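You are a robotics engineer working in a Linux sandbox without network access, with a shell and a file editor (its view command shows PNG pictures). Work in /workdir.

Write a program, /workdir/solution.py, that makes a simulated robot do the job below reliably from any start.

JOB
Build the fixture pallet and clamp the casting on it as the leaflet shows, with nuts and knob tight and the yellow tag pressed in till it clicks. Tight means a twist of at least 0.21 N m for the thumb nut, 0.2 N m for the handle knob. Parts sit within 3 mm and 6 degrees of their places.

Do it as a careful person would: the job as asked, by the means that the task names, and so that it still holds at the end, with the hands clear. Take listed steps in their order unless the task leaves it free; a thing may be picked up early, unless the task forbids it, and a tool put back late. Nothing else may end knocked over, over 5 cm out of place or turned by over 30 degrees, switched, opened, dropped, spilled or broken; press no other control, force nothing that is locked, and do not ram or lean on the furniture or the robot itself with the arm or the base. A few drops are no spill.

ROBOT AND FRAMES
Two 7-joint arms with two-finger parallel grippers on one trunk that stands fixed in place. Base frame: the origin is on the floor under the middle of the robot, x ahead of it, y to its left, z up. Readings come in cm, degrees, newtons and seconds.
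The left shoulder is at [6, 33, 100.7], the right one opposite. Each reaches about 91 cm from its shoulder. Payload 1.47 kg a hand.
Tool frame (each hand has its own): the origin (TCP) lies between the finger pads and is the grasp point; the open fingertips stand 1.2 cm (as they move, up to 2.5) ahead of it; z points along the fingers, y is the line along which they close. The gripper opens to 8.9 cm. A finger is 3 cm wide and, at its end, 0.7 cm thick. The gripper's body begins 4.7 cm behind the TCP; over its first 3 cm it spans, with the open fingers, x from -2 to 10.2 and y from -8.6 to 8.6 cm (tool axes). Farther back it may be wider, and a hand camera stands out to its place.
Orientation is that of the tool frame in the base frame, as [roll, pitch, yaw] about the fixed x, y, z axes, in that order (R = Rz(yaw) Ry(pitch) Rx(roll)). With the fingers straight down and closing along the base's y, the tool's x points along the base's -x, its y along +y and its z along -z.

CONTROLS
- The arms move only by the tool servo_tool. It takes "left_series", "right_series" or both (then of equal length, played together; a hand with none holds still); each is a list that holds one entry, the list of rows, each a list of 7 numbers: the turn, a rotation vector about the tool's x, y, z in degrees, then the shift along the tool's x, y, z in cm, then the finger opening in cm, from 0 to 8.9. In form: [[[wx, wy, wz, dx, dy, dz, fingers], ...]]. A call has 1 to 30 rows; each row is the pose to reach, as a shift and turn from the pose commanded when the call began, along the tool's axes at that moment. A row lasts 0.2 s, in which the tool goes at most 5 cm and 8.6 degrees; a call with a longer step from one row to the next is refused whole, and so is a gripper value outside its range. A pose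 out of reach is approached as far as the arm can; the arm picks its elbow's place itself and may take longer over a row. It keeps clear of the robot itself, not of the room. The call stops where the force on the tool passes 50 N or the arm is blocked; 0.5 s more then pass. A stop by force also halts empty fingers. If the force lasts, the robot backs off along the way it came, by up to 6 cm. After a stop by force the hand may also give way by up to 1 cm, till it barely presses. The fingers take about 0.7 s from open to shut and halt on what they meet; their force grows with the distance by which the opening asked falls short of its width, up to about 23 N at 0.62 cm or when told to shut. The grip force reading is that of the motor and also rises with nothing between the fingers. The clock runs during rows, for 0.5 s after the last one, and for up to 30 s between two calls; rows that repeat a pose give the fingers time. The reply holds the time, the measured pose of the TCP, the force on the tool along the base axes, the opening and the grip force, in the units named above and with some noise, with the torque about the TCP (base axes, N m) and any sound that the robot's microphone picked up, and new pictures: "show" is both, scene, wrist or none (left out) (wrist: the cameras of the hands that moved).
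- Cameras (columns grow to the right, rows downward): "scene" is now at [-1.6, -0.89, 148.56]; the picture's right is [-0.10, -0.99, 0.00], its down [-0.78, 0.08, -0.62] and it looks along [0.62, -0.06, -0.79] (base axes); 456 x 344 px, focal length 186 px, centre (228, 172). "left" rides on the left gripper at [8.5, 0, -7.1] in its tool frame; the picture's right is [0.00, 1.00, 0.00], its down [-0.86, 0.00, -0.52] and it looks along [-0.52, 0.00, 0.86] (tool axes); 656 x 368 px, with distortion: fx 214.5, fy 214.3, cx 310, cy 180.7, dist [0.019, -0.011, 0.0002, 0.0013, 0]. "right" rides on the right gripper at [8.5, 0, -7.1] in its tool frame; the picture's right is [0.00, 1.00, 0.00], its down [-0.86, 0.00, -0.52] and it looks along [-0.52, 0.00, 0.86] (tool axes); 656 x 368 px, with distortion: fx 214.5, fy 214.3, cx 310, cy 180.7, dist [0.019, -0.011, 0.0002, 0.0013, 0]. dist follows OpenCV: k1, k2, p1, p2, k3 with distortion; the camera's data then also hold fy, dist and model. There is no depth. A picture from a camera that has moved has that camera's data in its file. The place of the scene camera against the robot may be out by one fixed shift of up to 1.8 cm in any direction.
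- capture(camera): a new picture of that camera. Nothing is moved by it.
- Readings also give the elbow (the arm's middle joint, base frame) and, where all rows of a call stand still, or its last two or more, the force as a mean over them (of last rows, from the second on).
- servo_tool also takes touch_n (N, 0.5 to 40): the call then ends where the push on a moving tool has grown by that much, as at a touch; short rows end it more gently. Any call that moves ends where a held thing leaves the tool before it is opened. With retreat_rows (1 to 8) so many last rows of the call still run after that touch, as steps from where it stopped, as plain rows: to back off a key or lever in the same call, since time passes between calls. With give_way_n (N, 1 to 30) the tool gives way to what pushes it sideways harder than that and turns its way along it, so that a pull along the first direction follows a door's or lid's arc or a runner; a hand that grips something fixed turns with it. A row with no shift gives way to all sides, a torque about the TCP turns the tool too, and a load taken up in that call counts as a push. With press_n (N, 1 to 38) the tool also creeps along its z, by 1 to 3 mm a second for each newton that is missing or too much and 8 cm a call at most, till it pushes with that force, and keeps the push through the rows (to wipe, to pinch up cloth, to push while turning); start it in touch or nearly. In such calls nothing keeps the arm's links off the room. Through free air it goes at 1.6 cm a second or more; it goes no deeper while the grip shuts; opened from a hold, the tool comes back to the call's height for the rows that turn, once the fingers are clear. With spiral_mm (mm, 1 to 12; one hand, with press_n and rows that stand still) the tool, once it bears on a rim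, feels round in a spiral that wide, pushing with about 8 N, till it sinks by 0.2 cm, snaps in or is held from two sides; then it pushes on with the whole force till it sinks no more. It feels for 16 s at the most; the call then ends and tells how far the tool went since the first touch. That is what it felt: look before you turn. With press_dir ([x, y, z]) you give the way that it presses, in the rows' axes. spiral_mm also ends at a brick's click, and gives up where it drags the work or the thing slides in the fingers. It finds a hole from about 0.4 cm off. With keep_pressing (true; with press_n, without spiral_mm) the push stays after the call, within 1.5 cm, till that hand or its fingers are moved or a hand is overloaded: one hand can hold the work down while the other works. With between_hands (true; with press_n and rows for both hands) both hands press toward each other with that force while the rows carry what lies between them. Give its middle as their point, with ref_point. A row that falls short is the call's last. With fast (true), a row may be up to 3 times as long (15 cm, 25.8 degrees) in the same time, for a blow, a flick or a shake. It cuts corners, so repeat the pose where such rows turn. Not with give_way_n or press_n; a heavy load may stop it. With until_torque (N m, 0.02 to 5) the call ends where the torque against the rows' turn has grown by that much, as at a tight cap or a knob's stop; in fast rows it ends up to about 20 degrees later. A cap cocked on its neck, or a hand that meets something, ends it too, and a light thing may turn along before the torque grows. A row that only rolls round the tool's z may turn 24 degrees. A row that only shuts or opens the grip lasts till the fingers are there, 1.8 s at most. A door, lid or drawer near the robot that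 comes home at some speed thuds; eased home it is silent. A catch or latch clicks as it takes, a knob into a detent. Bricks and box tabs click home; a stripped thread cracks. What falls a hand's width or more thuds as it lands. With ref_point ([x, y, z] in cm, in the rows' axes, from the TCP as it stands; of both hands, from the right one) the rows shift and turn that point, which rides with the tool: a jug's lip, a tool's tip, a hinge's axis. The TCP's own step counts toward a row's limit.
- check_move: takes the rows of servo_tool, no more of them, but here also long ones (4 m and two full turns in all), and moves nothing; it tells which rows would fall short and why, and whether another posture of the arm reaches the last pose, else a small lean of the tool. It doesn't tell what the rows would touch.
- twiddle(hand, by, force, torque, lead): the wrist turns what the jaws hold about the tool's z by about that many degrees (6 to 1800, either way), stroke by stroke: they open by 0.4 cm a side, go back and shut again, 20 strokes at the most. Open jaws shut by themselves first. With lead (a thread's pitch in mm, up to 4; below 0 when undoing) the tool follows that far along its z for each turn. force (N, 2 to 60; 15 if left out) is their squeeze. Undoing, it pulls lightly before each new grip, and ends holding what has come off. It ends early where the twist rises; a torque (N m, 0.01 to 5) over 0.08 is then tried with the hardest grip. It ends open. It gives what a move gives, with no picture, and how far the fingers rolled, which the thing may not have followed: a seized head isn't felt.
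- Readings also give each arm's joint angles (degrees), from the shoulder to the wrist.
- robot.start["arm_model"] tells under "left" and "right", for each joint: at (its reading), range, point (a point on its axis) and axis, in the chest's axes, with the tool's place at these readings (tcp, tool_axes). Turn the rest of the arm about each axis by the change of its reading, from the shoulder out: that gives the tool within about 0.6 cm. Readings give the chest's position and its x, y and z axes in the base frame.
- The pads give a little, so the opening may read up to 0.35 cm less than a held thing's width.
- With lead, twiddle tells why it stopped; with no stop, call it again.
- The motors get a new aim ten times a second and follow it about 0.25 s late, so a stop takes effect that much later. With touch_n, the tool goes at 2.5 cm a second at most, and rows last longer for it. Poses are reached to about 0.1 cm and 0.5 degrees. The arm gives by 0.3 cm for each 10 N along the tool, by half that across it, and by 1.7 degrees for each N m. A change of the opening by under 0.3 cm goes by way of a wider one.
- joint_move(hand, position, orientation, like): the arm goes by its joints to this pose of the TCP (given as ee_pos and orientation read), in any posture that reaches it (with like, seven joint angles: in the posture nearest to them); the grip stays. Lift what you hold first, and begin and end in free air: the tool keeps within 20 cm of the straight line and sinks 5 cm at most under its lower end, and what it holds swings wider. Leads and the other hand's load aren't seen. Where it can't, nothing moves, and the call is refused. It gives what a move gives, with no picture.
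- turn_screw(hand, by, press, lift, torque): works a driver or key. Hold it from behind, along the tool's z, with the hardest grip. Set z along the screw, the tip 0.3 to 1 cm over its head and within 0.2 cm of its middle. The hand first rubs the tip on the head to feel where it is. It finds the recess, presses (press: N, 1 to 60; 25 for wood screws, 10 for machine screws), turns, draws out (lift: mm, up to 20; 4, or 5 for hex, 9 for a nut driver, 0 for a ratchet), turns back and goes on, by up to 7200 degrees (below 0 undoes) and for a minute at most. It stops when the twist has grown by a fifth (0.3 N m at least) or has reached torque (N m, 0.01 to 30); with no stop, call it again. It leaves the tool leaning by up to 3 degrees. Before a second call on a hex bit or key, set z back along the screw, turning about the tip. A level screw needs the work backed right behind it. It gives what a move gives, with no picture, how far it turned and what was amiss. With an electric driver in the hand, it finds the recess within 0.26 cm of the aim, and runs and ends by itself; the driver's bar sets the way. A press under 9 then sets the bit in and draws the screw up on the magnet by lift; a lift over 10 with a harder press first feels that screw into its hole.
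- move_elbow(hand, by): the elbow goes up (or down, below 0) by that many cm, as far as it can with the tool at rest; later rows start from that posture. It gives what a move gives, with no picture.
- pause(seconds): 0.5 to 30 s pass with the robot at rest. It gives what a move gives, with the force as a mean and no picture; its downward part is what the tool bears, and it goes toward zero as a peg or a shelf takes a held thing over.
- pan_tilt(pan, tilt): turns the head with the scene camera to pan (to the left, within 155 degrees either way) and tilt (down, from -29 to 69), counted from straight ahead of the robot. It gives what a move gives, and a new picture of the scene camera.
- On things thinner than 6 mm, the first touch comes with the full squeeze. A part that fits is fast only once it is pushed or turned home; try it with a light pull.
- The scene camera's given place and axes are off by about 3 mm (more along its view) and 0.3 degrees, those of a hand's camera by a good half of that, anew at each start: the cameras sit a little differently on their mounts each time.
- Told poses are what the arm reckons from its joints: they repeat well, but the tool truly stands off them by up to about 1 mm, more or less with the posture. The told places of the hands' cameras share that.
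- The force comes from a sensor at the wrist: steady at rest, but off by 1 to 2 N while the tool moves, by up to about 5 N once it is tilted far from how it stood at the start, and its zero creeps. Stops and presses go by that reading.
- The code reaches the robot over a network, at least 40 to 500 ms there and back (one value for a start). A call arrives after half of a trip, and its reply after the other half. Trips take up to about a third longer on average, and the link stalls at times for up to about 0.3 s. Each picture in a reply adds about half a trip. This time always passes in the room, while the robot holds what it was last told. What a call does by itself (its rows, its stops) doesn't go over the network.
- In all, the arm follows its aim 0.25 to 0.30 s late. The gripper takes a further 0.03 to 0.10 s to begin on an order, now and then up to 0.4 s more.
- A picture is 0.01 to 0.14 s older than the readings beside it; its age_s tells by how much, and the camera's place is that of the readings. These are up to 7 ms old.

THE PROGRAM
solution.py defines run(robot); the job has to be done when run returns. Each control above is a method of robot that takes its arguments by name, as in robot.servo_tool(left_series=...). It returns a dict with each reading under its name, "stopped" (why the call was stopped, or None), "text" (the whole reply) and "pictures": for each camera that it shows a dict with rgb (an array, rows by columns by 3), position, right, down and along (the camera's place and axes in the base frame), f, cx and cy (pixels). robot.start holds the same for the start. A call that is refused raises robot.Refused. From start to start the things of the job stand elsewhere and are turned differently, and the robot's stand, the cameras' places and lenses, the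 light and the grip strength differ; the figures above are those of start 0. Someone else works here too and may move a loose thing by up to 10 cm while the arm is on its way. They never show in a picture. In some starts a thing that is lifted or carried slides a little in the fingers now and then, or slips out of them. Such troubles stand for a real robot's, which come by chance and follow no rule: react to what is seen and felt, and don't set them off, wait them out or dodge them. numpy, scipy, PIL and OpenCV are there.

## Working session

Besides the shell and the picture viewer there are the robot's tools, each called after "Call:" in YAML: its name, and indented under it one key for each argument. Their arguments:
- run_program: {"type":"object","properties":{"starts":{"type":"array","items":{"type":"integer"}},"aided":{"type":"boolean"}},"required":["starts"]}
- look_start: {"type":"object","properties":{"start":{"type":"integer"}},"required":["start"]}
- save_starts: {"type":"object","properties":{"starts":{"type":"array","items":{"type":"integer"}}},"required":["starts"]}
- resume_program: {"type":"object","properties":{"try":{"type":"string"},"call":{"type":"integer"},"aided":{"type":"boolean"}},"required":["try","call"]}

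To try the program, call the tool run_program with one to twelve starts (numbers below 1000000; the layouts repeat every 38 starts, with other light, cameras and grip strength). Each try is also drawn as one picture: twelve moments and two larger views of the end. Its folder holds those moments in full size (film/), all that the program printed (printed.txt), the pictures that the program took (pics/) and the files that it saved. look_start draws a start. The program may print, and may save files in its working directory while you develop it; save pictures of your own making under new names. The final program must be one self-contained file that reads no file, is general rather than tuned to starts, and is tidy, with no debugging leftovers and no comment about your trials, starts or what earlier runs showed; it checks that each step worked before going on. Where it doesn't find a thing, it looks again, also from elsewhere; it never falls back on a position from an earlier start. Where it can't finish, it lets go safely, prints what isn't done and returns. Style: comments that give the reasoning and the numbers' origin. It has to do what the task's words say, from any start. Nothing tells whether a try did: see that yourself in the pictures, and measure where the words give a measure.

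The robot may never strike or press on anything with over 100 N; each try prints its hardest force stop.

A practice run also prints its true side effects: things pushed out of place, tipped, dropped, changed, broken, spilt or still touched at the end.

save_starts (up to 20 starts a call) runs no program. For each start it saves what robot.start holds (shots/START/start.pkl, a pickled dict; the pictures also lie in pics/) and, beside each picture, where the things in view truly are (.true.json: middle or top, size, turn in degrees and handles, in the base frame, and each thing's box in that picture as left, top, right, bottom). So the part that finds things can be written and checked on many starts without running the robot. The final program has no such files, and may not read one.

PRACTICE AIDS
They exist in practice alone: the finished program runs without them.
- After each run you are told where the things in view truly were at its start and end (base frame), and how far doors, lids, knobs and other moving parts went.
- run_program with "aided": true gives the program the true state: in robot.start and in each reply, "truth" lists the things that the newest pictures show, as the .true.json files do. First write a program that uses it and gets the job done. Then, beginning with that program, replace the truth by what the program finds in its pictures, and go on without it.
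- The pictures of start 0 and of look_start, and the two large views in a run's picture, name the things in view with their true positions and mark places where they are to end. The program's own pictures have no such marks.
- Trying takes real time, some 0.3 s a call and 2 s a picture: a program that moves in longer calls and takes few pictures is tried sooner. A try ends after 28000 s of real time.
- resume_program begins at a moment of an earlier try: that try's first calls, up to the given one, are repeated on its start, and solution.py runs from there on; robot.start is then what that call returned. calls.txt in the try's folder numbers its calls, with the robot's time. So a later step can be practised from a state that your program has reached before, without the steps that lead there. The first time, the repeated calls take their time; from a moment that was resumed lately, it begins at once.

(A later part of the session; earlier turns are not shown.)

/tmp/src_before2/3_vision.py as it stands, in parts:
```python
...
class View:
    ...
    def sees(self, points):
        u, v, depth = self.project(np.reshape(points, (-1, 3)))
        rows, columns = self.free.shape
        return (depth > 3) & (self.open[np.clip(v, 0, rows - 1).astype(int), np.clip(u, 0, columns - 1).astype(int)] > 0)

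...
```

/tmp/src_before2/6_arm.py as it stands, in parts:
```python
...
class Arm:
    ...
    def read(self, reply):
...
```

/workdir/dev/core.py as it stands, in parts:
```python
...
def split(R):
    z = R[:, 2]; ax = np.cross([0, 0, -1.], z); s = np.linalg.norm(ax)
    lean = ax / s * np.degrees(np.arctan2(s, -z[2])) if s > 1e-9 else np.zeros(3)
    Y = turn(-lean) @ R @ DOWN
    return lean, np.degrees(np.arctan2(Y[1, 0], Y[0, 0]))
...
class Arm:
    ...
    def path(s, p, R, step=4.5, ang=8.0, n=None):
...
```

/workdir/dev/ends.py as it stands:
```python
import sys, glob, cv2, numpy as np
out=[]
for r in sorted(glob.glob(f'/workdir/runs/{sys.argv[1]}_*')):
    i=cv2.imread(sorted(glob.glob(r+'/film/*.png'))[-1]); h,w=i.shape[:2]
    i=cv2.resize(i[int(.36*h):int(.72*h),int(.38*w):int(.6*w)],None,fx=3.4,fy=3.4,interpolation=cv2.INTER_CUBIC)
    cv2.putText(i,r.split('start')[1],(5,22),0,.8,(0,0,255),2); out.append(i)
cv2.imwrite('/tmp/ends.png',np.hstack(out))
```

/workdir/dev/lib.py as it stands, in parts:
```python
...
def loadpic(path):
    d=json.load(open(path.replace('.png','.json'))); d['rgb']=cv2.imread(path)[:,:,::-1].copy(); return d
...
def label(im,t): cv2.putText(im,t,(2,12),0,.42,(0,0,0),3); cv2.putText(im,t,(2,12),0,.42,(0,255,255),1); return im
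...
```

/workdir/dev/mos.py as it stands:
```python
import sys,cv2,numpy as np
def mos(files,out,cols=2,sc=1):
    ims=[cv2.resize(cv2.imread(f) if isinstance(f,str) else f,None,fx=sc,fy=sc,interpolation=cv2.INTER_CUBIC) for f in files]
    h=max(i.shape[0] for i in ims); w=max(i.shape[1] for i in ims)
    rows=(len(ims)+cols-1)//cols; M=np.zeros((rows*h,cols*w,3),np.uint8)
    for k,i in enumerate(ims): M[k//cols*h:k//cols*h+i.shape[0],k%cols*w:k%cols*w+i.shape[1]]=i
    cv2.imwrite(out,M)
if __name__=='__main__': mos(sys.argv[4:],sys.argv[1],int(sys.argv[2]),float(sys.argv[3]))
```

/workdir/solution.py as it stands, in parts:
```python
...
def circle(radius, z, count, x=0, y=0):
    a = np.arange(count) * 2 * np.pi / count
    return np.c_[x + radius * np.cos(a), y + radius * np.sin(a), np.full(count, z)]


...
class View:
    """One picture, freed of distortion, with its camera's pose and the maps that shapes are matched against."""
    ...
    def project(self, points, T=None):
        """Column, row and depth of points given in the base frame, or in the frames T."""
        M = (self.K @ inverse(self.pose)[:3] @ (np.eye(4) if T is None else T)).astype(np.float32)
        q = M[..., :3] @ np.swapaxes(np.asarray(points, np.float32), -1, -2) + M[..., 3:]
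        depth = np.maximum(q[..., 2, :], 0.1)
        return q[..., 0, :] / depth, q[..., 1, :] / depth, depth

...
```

View /tmp/ends.png

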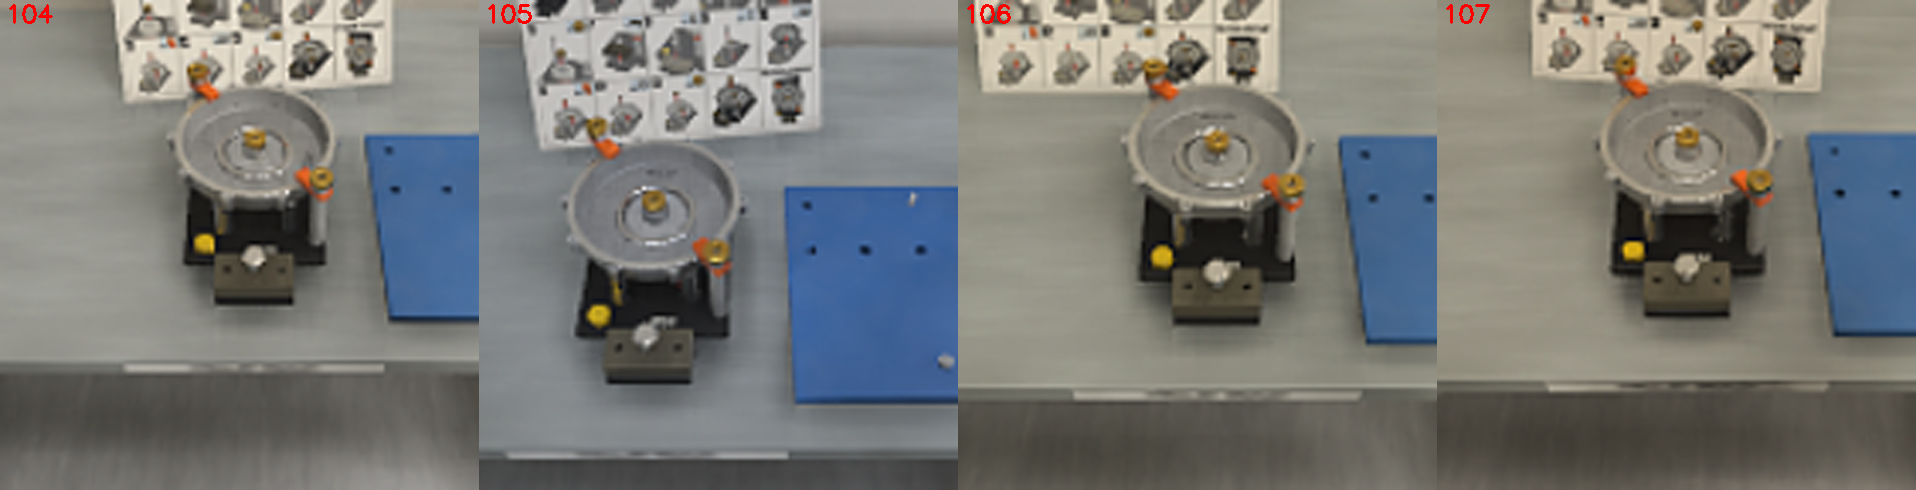

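Call:
run_program:
  starts: [108,109,110,111]
  aided: false

```text
start 108: the program ran to its end; ended at 1662 s after 632 calls; force stops 0; side effects: none; picture: runs/029_start108/film.png
truly, at the start (base frame, cm): rest post middle [30.2, -35.4, 77.3], turned -76.0 degrees; rest post middle [50.4, -1.0, 77.3], turned 166.0 degrees; rest post middle [63.5, -3.3, 77.3], turned -2.0 degrees; rest post middle [31.1, -40.2, 77.3], turned -151.0 degrees; centre pillar middle [49.4, -8.1, 77.9], turned -107.0 degrees; locating spigot middle [33.8, 28.3, 75.5], turned -24.0 degrees; datum ball middle [24.9, -12.3, 76.7], turned 143.0 degrees; handle block middle [33.2, 39.8, 75.1], turned 15.0 degrees; casting middle [53.3, 38.1, 75.7], turned -97.0 degrees; clamp sleeve middle [56.0, -22.0, 80.1], turned -90.0 degrees; clamp finger middle [24.9, -18.5, 74.5], turned 100.0 degrees; clamp washer middle [32.5, -22.0, 76.6], turned -90.0 degrees; clamp sleeve middle [56.0, -29.0, 80.1], turned -90.0 degrees; clamp finger middle [34.6, -8.8, 76.1], turned -137.0 degrees; clamp washer middle [32.5, -29.0, 76.6], turned -90.0 degrees; thumb nut middle [52.2, -33.0, 75.3], turned -60.0 degrees
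truly, at the end (base frame, cm): rest post middle [40.6, 7.0, 79.4], turned -46.0 degrees; rest post middle [55.4, 7.0, 79.4], turned -89.0 degrees; rest post middle [40.6, 15.0, 79.4], turned 77.0 degrees; centre pillar middle [48.0, 11.0, 79.5], turned -166.0 degrees; locating spigot middle [48.0, 11.0, 83.2], turned -38.0 degrees; datum ball middle [58.6, 4.5, 78.8], turned -44.0 degrees; handle block middle [32.8, 11.0, 77.9], turned -89.0 degrees; casting middle [48.1, 10.9, 84.4], turned 90.0 degrees; clamp sleeve middle [57.6, 18.7, 81.7], turned -101.0 degrees; clamp finger middle [39.4, 4.1, 86.6], turned 37.0 degrees; clamp washer middle [57.5, 18.6, 87.3], turned -90.0 degrees; clamp sleeve middle [38.5, 3.4, 81.7], turned -14.0 degrees; clamp finger middle [56.6, 17.9, 86.6], turned -141.0 degrees; clamp washer middle [38.5, 3.4, 87.3], turned 75.0 degrees; thumb nut middle [38.5, 3.4, 88.4], turned 172.0 degrees; thumb nut middle [57.5, 18.7, 88.4], turned 141.0 degrees
datum ball: the datum ball slipped from the fingers

start 109: the program ran to its end; ended at 1272 s after 599 calls; force stops 0; side effects: none; picture: runs/029_start109/film.png
truly, at the start (base frame, cm): rest post middle [54.0, -1.4, 77.3], turned -3.0 degrees; rest post middle [66.9, -38.7, 77.3], turned 110.0 degrees; rest post middle [73.8, -19.7, 77.3], turned 115.0 degrees; rest post middle [56.5, -37.4, 77.3], turned -173.0 degrees; centre pillar middle [45.5, -35.8, 76.3], turned -30.0 degrees; locating spigot middle [41.2, 26.6, 75.5], turned -37.0 degrees; datum ball middle [75.4, 2.1, 76.7], turned 109.0 degrees; handle block middle [43.0, 38.7, 75.1], turned -47.0 degrees; casting middle [62.1, 37.1, 75.7], turned -102.0 degrees; clamp sleeve middle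 [66.0, -22.0, 80.1], turned -90.0 degrees; clamp finger middle [52.2, -35.2, 74.5], turned 175.0 degrees; clamp washer middle [42.5, -22.0, 76.6], turned -90.0 degrees; clamp sleeve middle [66.0, -29.0, 80.1], turned -90.0 degrees; clamp finger middle [35.8, -13.8, 74.5], turned 77.0 degrees; clamp washer middle [42.5, -29.0, 76.6], turned -90.0 degrees; thumb nut middle [35.0, -35.3, 74.8], turned -169.0 degrees
truly, at the end (base frame, cm): rest post middle [65.4, 15.0, 79.4], turned -168.0 degrees; rest post middle [50.6, 15.0, 79.4], turned 65.0 degrees; rest post middle [50.6, 7.0, 79.4], turned -144.0 degrees; locating spigot middle [58.1, 11.0, 83.2], turned 173.0 degrees; handle block middle [42.8, 11.0, 77.9], turned 90.0 degrees; casting middle [58.0, 11.1, 84.4], turned -90.0 degrees; clamp sleeve middle [48.5, 3.4, 81.7], turned -75.0 degrees; clamp finger middle [49.4, 4.2, 86.6], turned 39.0 degrees; clamp washer middle [67.5, 18.6, 87.3], turned -61.0 degrees; clamp sleeve middle [67.6, 18.6, 81.7], turned -75.0 degrees; clamp finger middle [66.7, 17.8, 86.6], turned -141.0 degrees; thumb nut middle [58.0, 11.0, 85.5], turned -57.0 degrees; thumb nut middle [48.5, 3.4, 88.4], turned -140.0 degrees; thumb nut middle [67.6, 18.6, 88.4], turned 53.0 degrees; handle knob middle [42.8, 11.0, 80.5], turned -47.0 degrees; data tag middle [47.6, 17.2, 77.3], turned 133.0 degrees

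start 110: the program ran to its end; ended at 1833 s after 637 calls; force stops 0; side effects: none; picture: runs/029_start110/film.png
truly, at the start (base frame, cm): rest post middle [73.1, -18.1, 77.3], turned 129.0 degrees; rest post middle [67.3, -53.3, 77.3], turned -11.0 degrees; rest post middle [74.8, -41.2, 77.3], turned 20.0 degrees; rest post middle [38.4, -54.4, 77.3], turned 120.0 degrees; centre pillar middle [51.3, -33.6, 77.9], turned 125.0 degrees; locating spigot middle [60.3, 13.2, 75.5], turned -66.0 degrees; datum ball middle [77.5, -23.1, 76.7], turned 31.0 degrees; handle block middle [48.6, 25.7, 75.1], turned -102.0 degrees; casting middle [70.5, 36.0, 75.7], turned 6.0 degrees; clamp sleeve middle [66.0, -37.0, 80.1], turned -90.0 degrees; clamp finger middle [51.3, -21.1, 76.1], turned 65.0 degrees; clamp washer middle [42.5, -37.0, 76.6], turned -90.0 degrees; clamp sleeve middle [66.0, -44.0, 80.1], turned -90.0 degrees; clamp finger middle [36.0, -42.9, 74.5], turned -139.0 degrees; clamp washer middle [42.5, -44.0, 76.6], turned -90.0 degrees; thumb nut middle [38.7, -30.3, 76.4], turned -40.0 degrees
truly, at the end (base frame, cm): rest post middle [50.6, -8.0, 79.4], turned -74.0 degrees; rest post middle [65.4, -8.0, 79.4], turned 19.0 degrees; rest post middle [50.6, 0.0, 79.4], turned -41.0 degrees; centre pillar middle [58.0, -4.0, 79.5], turned -60.0 degrees; locating spigot middle [58.0, -4.0, 83.2], turned 129.0 degrees; datum ball middle [68.6, -10.6, 78.8], turned -16.0 degrees; handle block middle [42.8, -4.0, 77.9], turned 90.0 degrees; casting middle [58.0, -4.0, 84.4], turned 18.0 degrees; clamp sleeve middle [48.4, -11.6, 81.7], turned 100.0 degrees; clamp washer middle [48.4, -11.6, 87.3], turned 134.0 degrees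; clamp finger middle [49.4, -10.9, 86.6], turned 38.0 degrees; thumb nut middle [48.4, -11.6, 88.4], turned 50.0 degrees; handle knob middle [42.8, -3.9, 80.5], turned 157.0 degrees; data tag middle [47.6, 2.2, 77.3], turned -152.0 degrees; kitting board middle [54.0, -33.5, 75.9], turned -90.0 degrees; scrap tray middle [59.5, 93.0, 75.1], turned -90.0 degrees
rest post: the rest post slipped from the fingers
centre pillar: the centre pillar slipped from the fingers
thumb nut: the thumb nut slipped from the fingers

start 111: the program ran to its end; ended at 1690 s after 617 calls; force stops 0; side effects: none; picture: runs/029_start111/film.png
truly, at the start (base frame, cm): rest post middle [53.7, -37.4, 77.3], turned 21.0 degrees; rest post middle [35.4, -4.9, 77.3], turned -85.0 degrees; rest post middle [37.4, 1.3, 77.3], turned 110.0 degrees; rest post middle [49.4, -43.5, 77.3], turned -90.0 degrees; centre pillar middle [64.8, -36.1, 76.3], turned 116.0 degrees; locating spigot middle [41.6, 31.9, 75.5], turned 109.0 degrees; datum ball middle [74.3, -18.4, 76.7], turned 89.0 degrees; handle block middle [39.1, 44.6, 75.1], turned 82.0 degrees; casting middle [61.4, 35.8, 75.7], turned -84.0 degrees; clamp sleeve middle [66.0, -22.0, 80.1], turned -90.0 degrees; clamp finger middle [45.8, -6.2, 76.1], turned -110.0 degrees; clamp washer middle [42.5, -22.0, 76.6], turned -90.0 degrees; clamp sleeve middle [66.0, -29.0, 80.1], turned -90.0 degrees; clamp finger middle [44.1, -12.9, 76.1], turned -149.0 degrees; clamp washer middle [42.5, -29.0, 76.6], turned -90.0 degrees; thumb nut middle [63.8, -3.6, 75.1], turned -174.0 degrees
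truly, at the end (base frame, cm): rest post middle [50.6, 15.0, 79.4], turned -159.0 degrees; rest post middle [50.6, 7.0, 79.4], turned 134.0 degrees; locating spigot middle [58.0, 11.0, 83.2], turned -43.0 degrees; handle block middle [42.7, 11.0, 77.9], turned -90.0 degrees; casting middle [58.0, 11.0, 84.4], turned -55.0 degrees; clamp finger middle [49.3, 4.2, 86.6], turned 39.0 degrees; clamp sleeve middle [48.5, 3.4, 81.7], turned 165.0 degrees; clamp washer middle [48.4, 3.4, 87.3], turned -44.0 degrees; thumb nut middle [48.4, 3.4, 88.4], turned -104.0 degrees; thumb nut middle [58.0, 11.0, 85.5], turned 59.0 degrees; handle knob middle [42.8, 11.0, 80.5], turned 38.0 degrees; data tag middle [47.6, 17.2, 77.3], turned 118.0 degrees
thumb nut: the fingers did not close well on the thumb nut
```

```bash
cd /workdir; cmp solution.py runs/029_start108/solution.py && cmp solution.py runs/028_start104/solution.py && echo same; python dev/ends.py 029; python - <<'EOF'
import glob, cv2, numpy as np
out=[]
for r in sorted(glob.glob('/workdir/runs/02[789]_*')):
    i=cv2.imread(sorted(glob.glob(r+'/film/*.png'))[-1]); h,w=i.shape[:2]
    i=cv2.resize(i[int(.32*h):int(.78*h),int(.26*w):int(.78*w)],None,fx=1.9,fy=1.9,interpolation=cv2.INTER_CUBIC)
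    cv2.putText(i,r.split('start')[1],(5,22),0,.8,(0,0,255),2); out.append(i)
cv2.imwrite('/tmp/tables.png',np.vstack([np.hstack(out[i:i+3]) for i in range(0,12,3)]))
EOF
```

```text
same
```

View /tmp/ends.png

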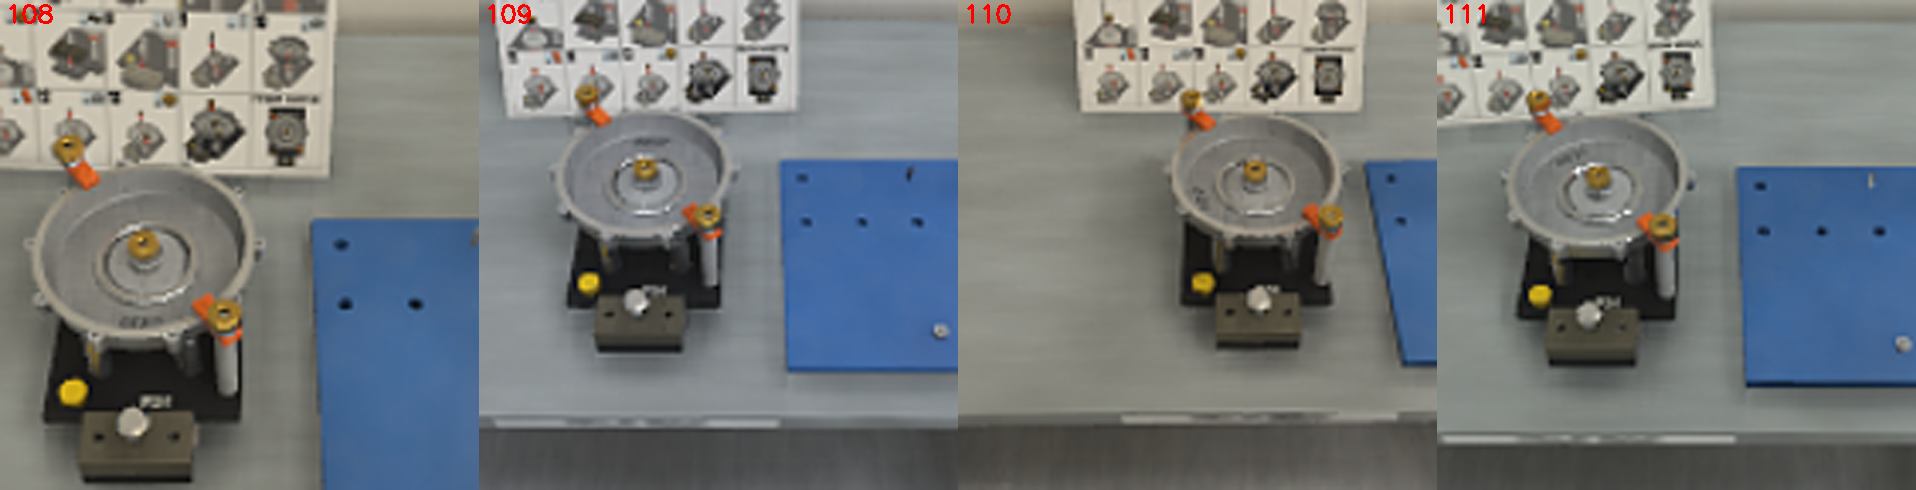

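View /tmp/tables.png

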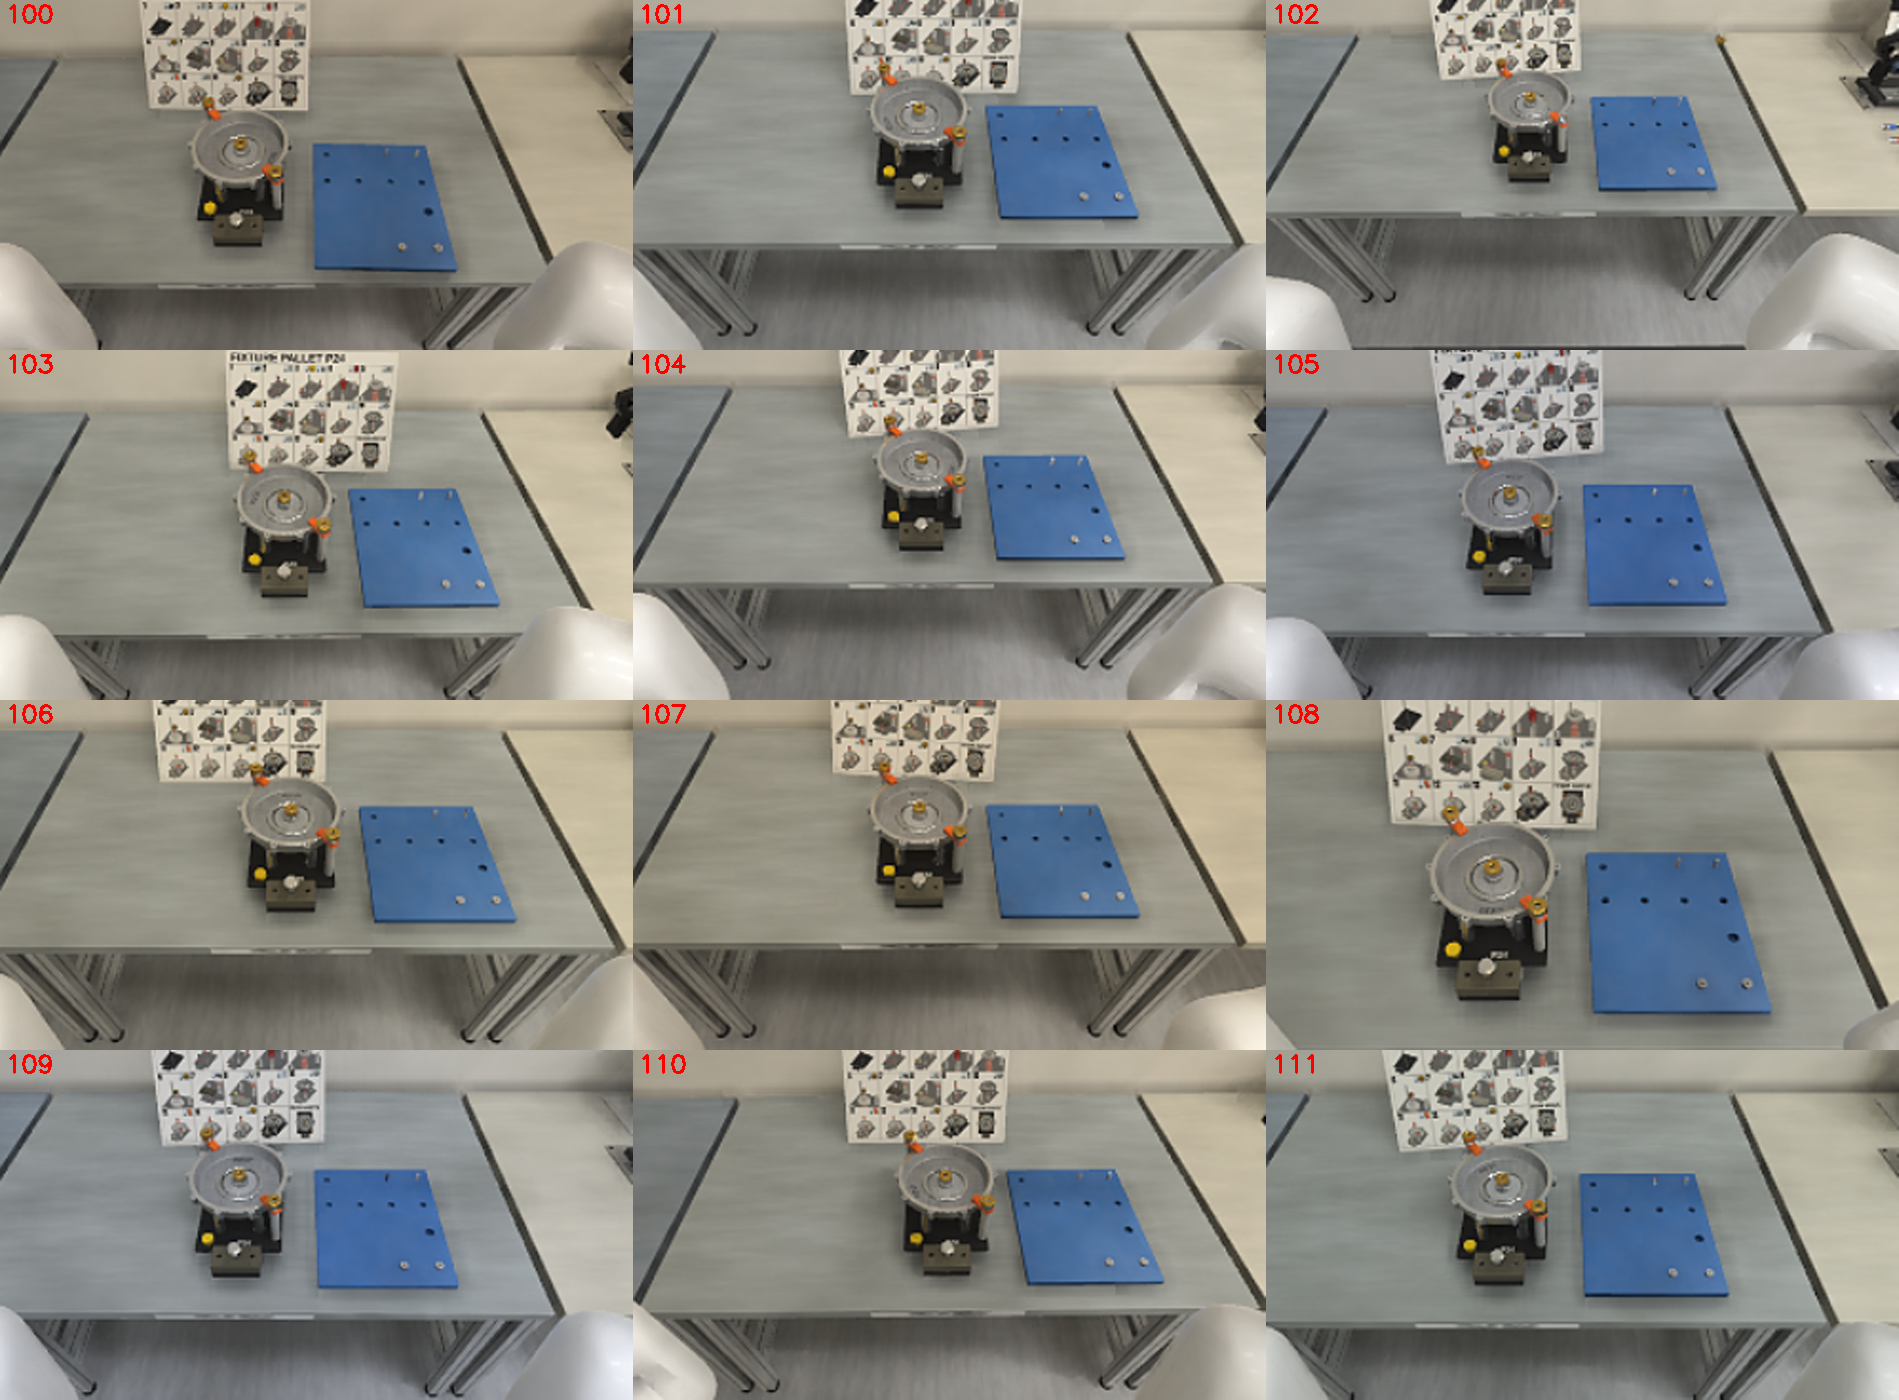

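```bash
cd /workdir/dev; cat > t38.py <<'EOF'
from lib import *
C={102:(68,6),103:(53,1),104:(63,1),105:(53,11),106:(63,1),107:(63,1),108:(48,11),109:(58,11),110:(58,-4),111:(58,11)}
out=[]
for n,(x,y) in C.items():
    r=glob.glob(f'/workdir/runs/02[789]_start{n}')[0]; best=None
    pts=np.array([(x+a,y+b,80) for a,b in ((7.4,4),(7.4,-4),(-7.4,4),(-7.4,-4),(10.6,-6.6))])
    floor=np.array([(x+a,y+b,77) for a in (-4,4) for b in (-6,-3,3,6)],float)
    for f in sorted(glob.glob(r+'/pics/*_left.png')+glob.glob(r+'/pics/*_right.png')):
        v=View(loadpic(f),opening=8.9); u,w,d=v.project(pts)
        if not ((d>3)&(u>15)&(u<640)&(w>10)&(w<320)).all() or np.linalg.norm(v.eye-(x,y,80))>36: continue
        u2,w2,_=v.project(floor); g=v.rgb[np.clip(w2,0,367).astype(int),np.clip(u2,0,655).astype(int)].mean(1)
        if (g<70).mean()>=.6: best=f,v,u,w
    f,v,u,w=best; im=(255*(v.rgb[:,:,::-1]/255.)**.75).astype(np.uint8).copy()
    cx,cy=(u.min()+u.max())/2,(w.min()+w.max())/2; s=380/(max(np.ptp(u),np.ptp(w))+70)
    im=cv2.warpAffine(im,np.array([[s,0,190-s*cx],[0,s,190-s*cy]]),(380,380),flags=cv2.INTER_CUBIC)
    for a,b in zip(u,w): cv2.circle(im,(int(190+s*(a-cx)),int(190+s*(b-cy))),30,(0,255,0),1)
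    out.append(label(im,f'{n} {os.path.basename(f)}'))
cv2.imwrite('/tmp/hidden.png',np.vstack([np.hstack(out[:5]),np.hstack(out[5:])]))
EOF
timeout 200 python t38.py; cd ..; grep -n -i "start [0-9]\|trial\|earlier run\|debug\|todo\|truth" solution.py | head; for r in runs/02[789]_*; do echo "$r: $(tr '\n' ';' < $r/printed.txt | cut -c1-200)"; done
```

```text
runs/027_start100: locating spigot: the fingers did not close well on the locating spigot;
runs/027_start101: rest post: the rest post is not on its seat;rest post: the rest post slipped from the fingers;
runs/027_start102: thumb nut: the thumb nut slipped from the fingers;thumb nut: zero-size array to reduction operation minimum which has no identity;thumb nut: no thumb nut is to be seen;thumb nut: no thumb nut is to be
runs/027_start103: tag: the fingers did not close well on the tag;
runs/028_start104: locating spigot: the fingers did not close well on the locating spigot;
runs/028_start105: rest post: the rest post is not on its seat;rest post: the rest post slipped from the fingers;clamp finger: the fingers did not close well on the clamp finger;
runs/028_start106: rest post: the rest post slipped from the fingers;rest post: the rest post slipped from the fingers;
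runs/028_start107: 
runs/029_start108: datum ball: the datum ball slipped from the fingers;
runs/029_start109: 
runs/029_start110: rest post: the rest post slipped from the fingers;centre pillar: the centre pillar slipped from the fingers;thumb nut: the thumb nut slipped from the fingers;
runs/029_start111: thumb nut: the fingers did not close well on the thumb nut;
```

View /tmp/hidden.png

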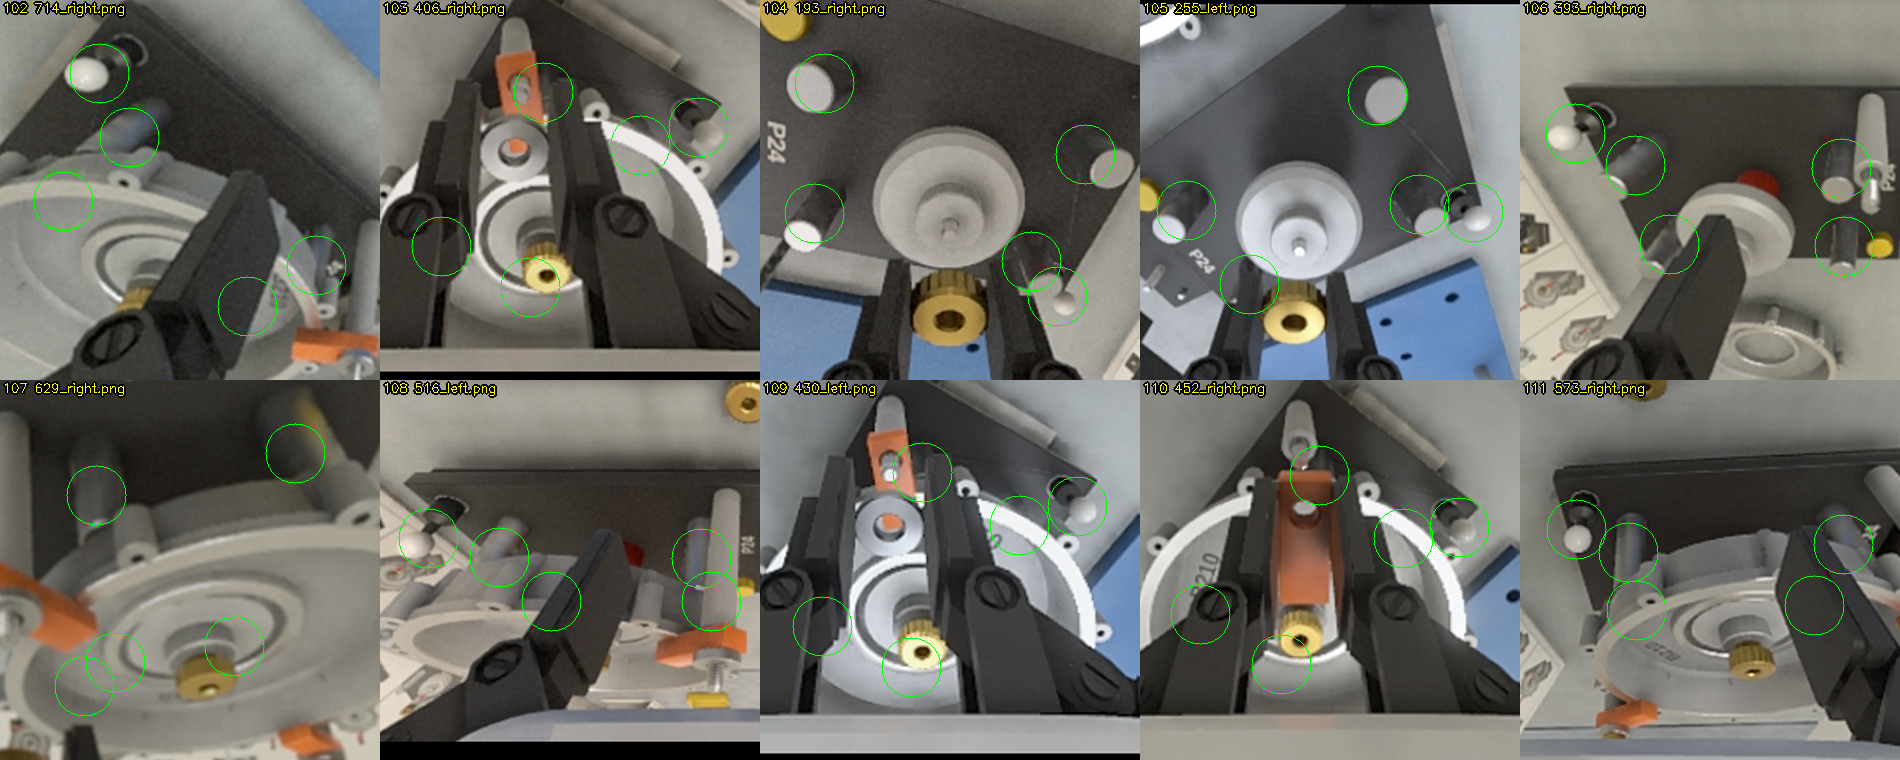

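```bash
cd /workdir/dev; python - <<'EOF'
s=open('t38.py').read()
s=s.replace("        v=View(loadpic(f),opening=8.9); u,w,d=v.project(pts)\n","        if not 95<int(os.path.basename(f)[:3])<270: continue\n        v=View(loadpic(f),opening=8.9); u,w,d=v.project(pts)\n")
s=s.replace("        if (g<70).mean()>=.6: best=f,v,u,w\n","        q=v.sees(pts).sum()-2*((w>190)&(abs(u-310)<75)).sum()+int(os.path.basename(f)[:3])/150\n        if best is None or q>bq: best,bq=(f,v,u,w),q\n")
open('t38.py','w').write(s)
EOF
timeout 200 python t38.py
```

```text
(no output)
```

View /tmp/hidden.png

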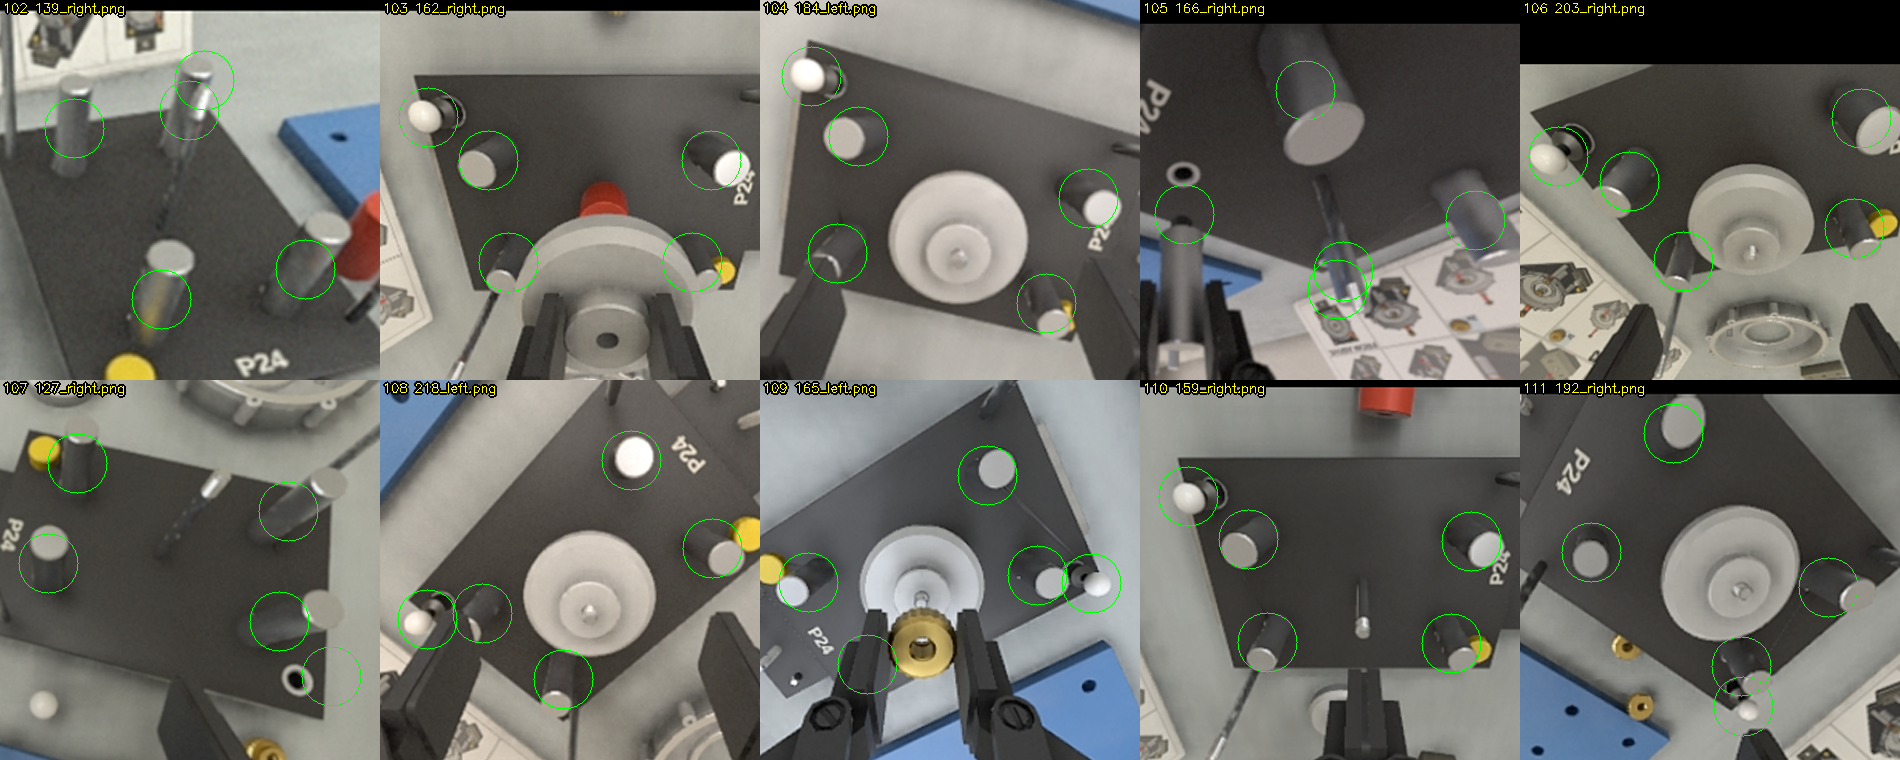

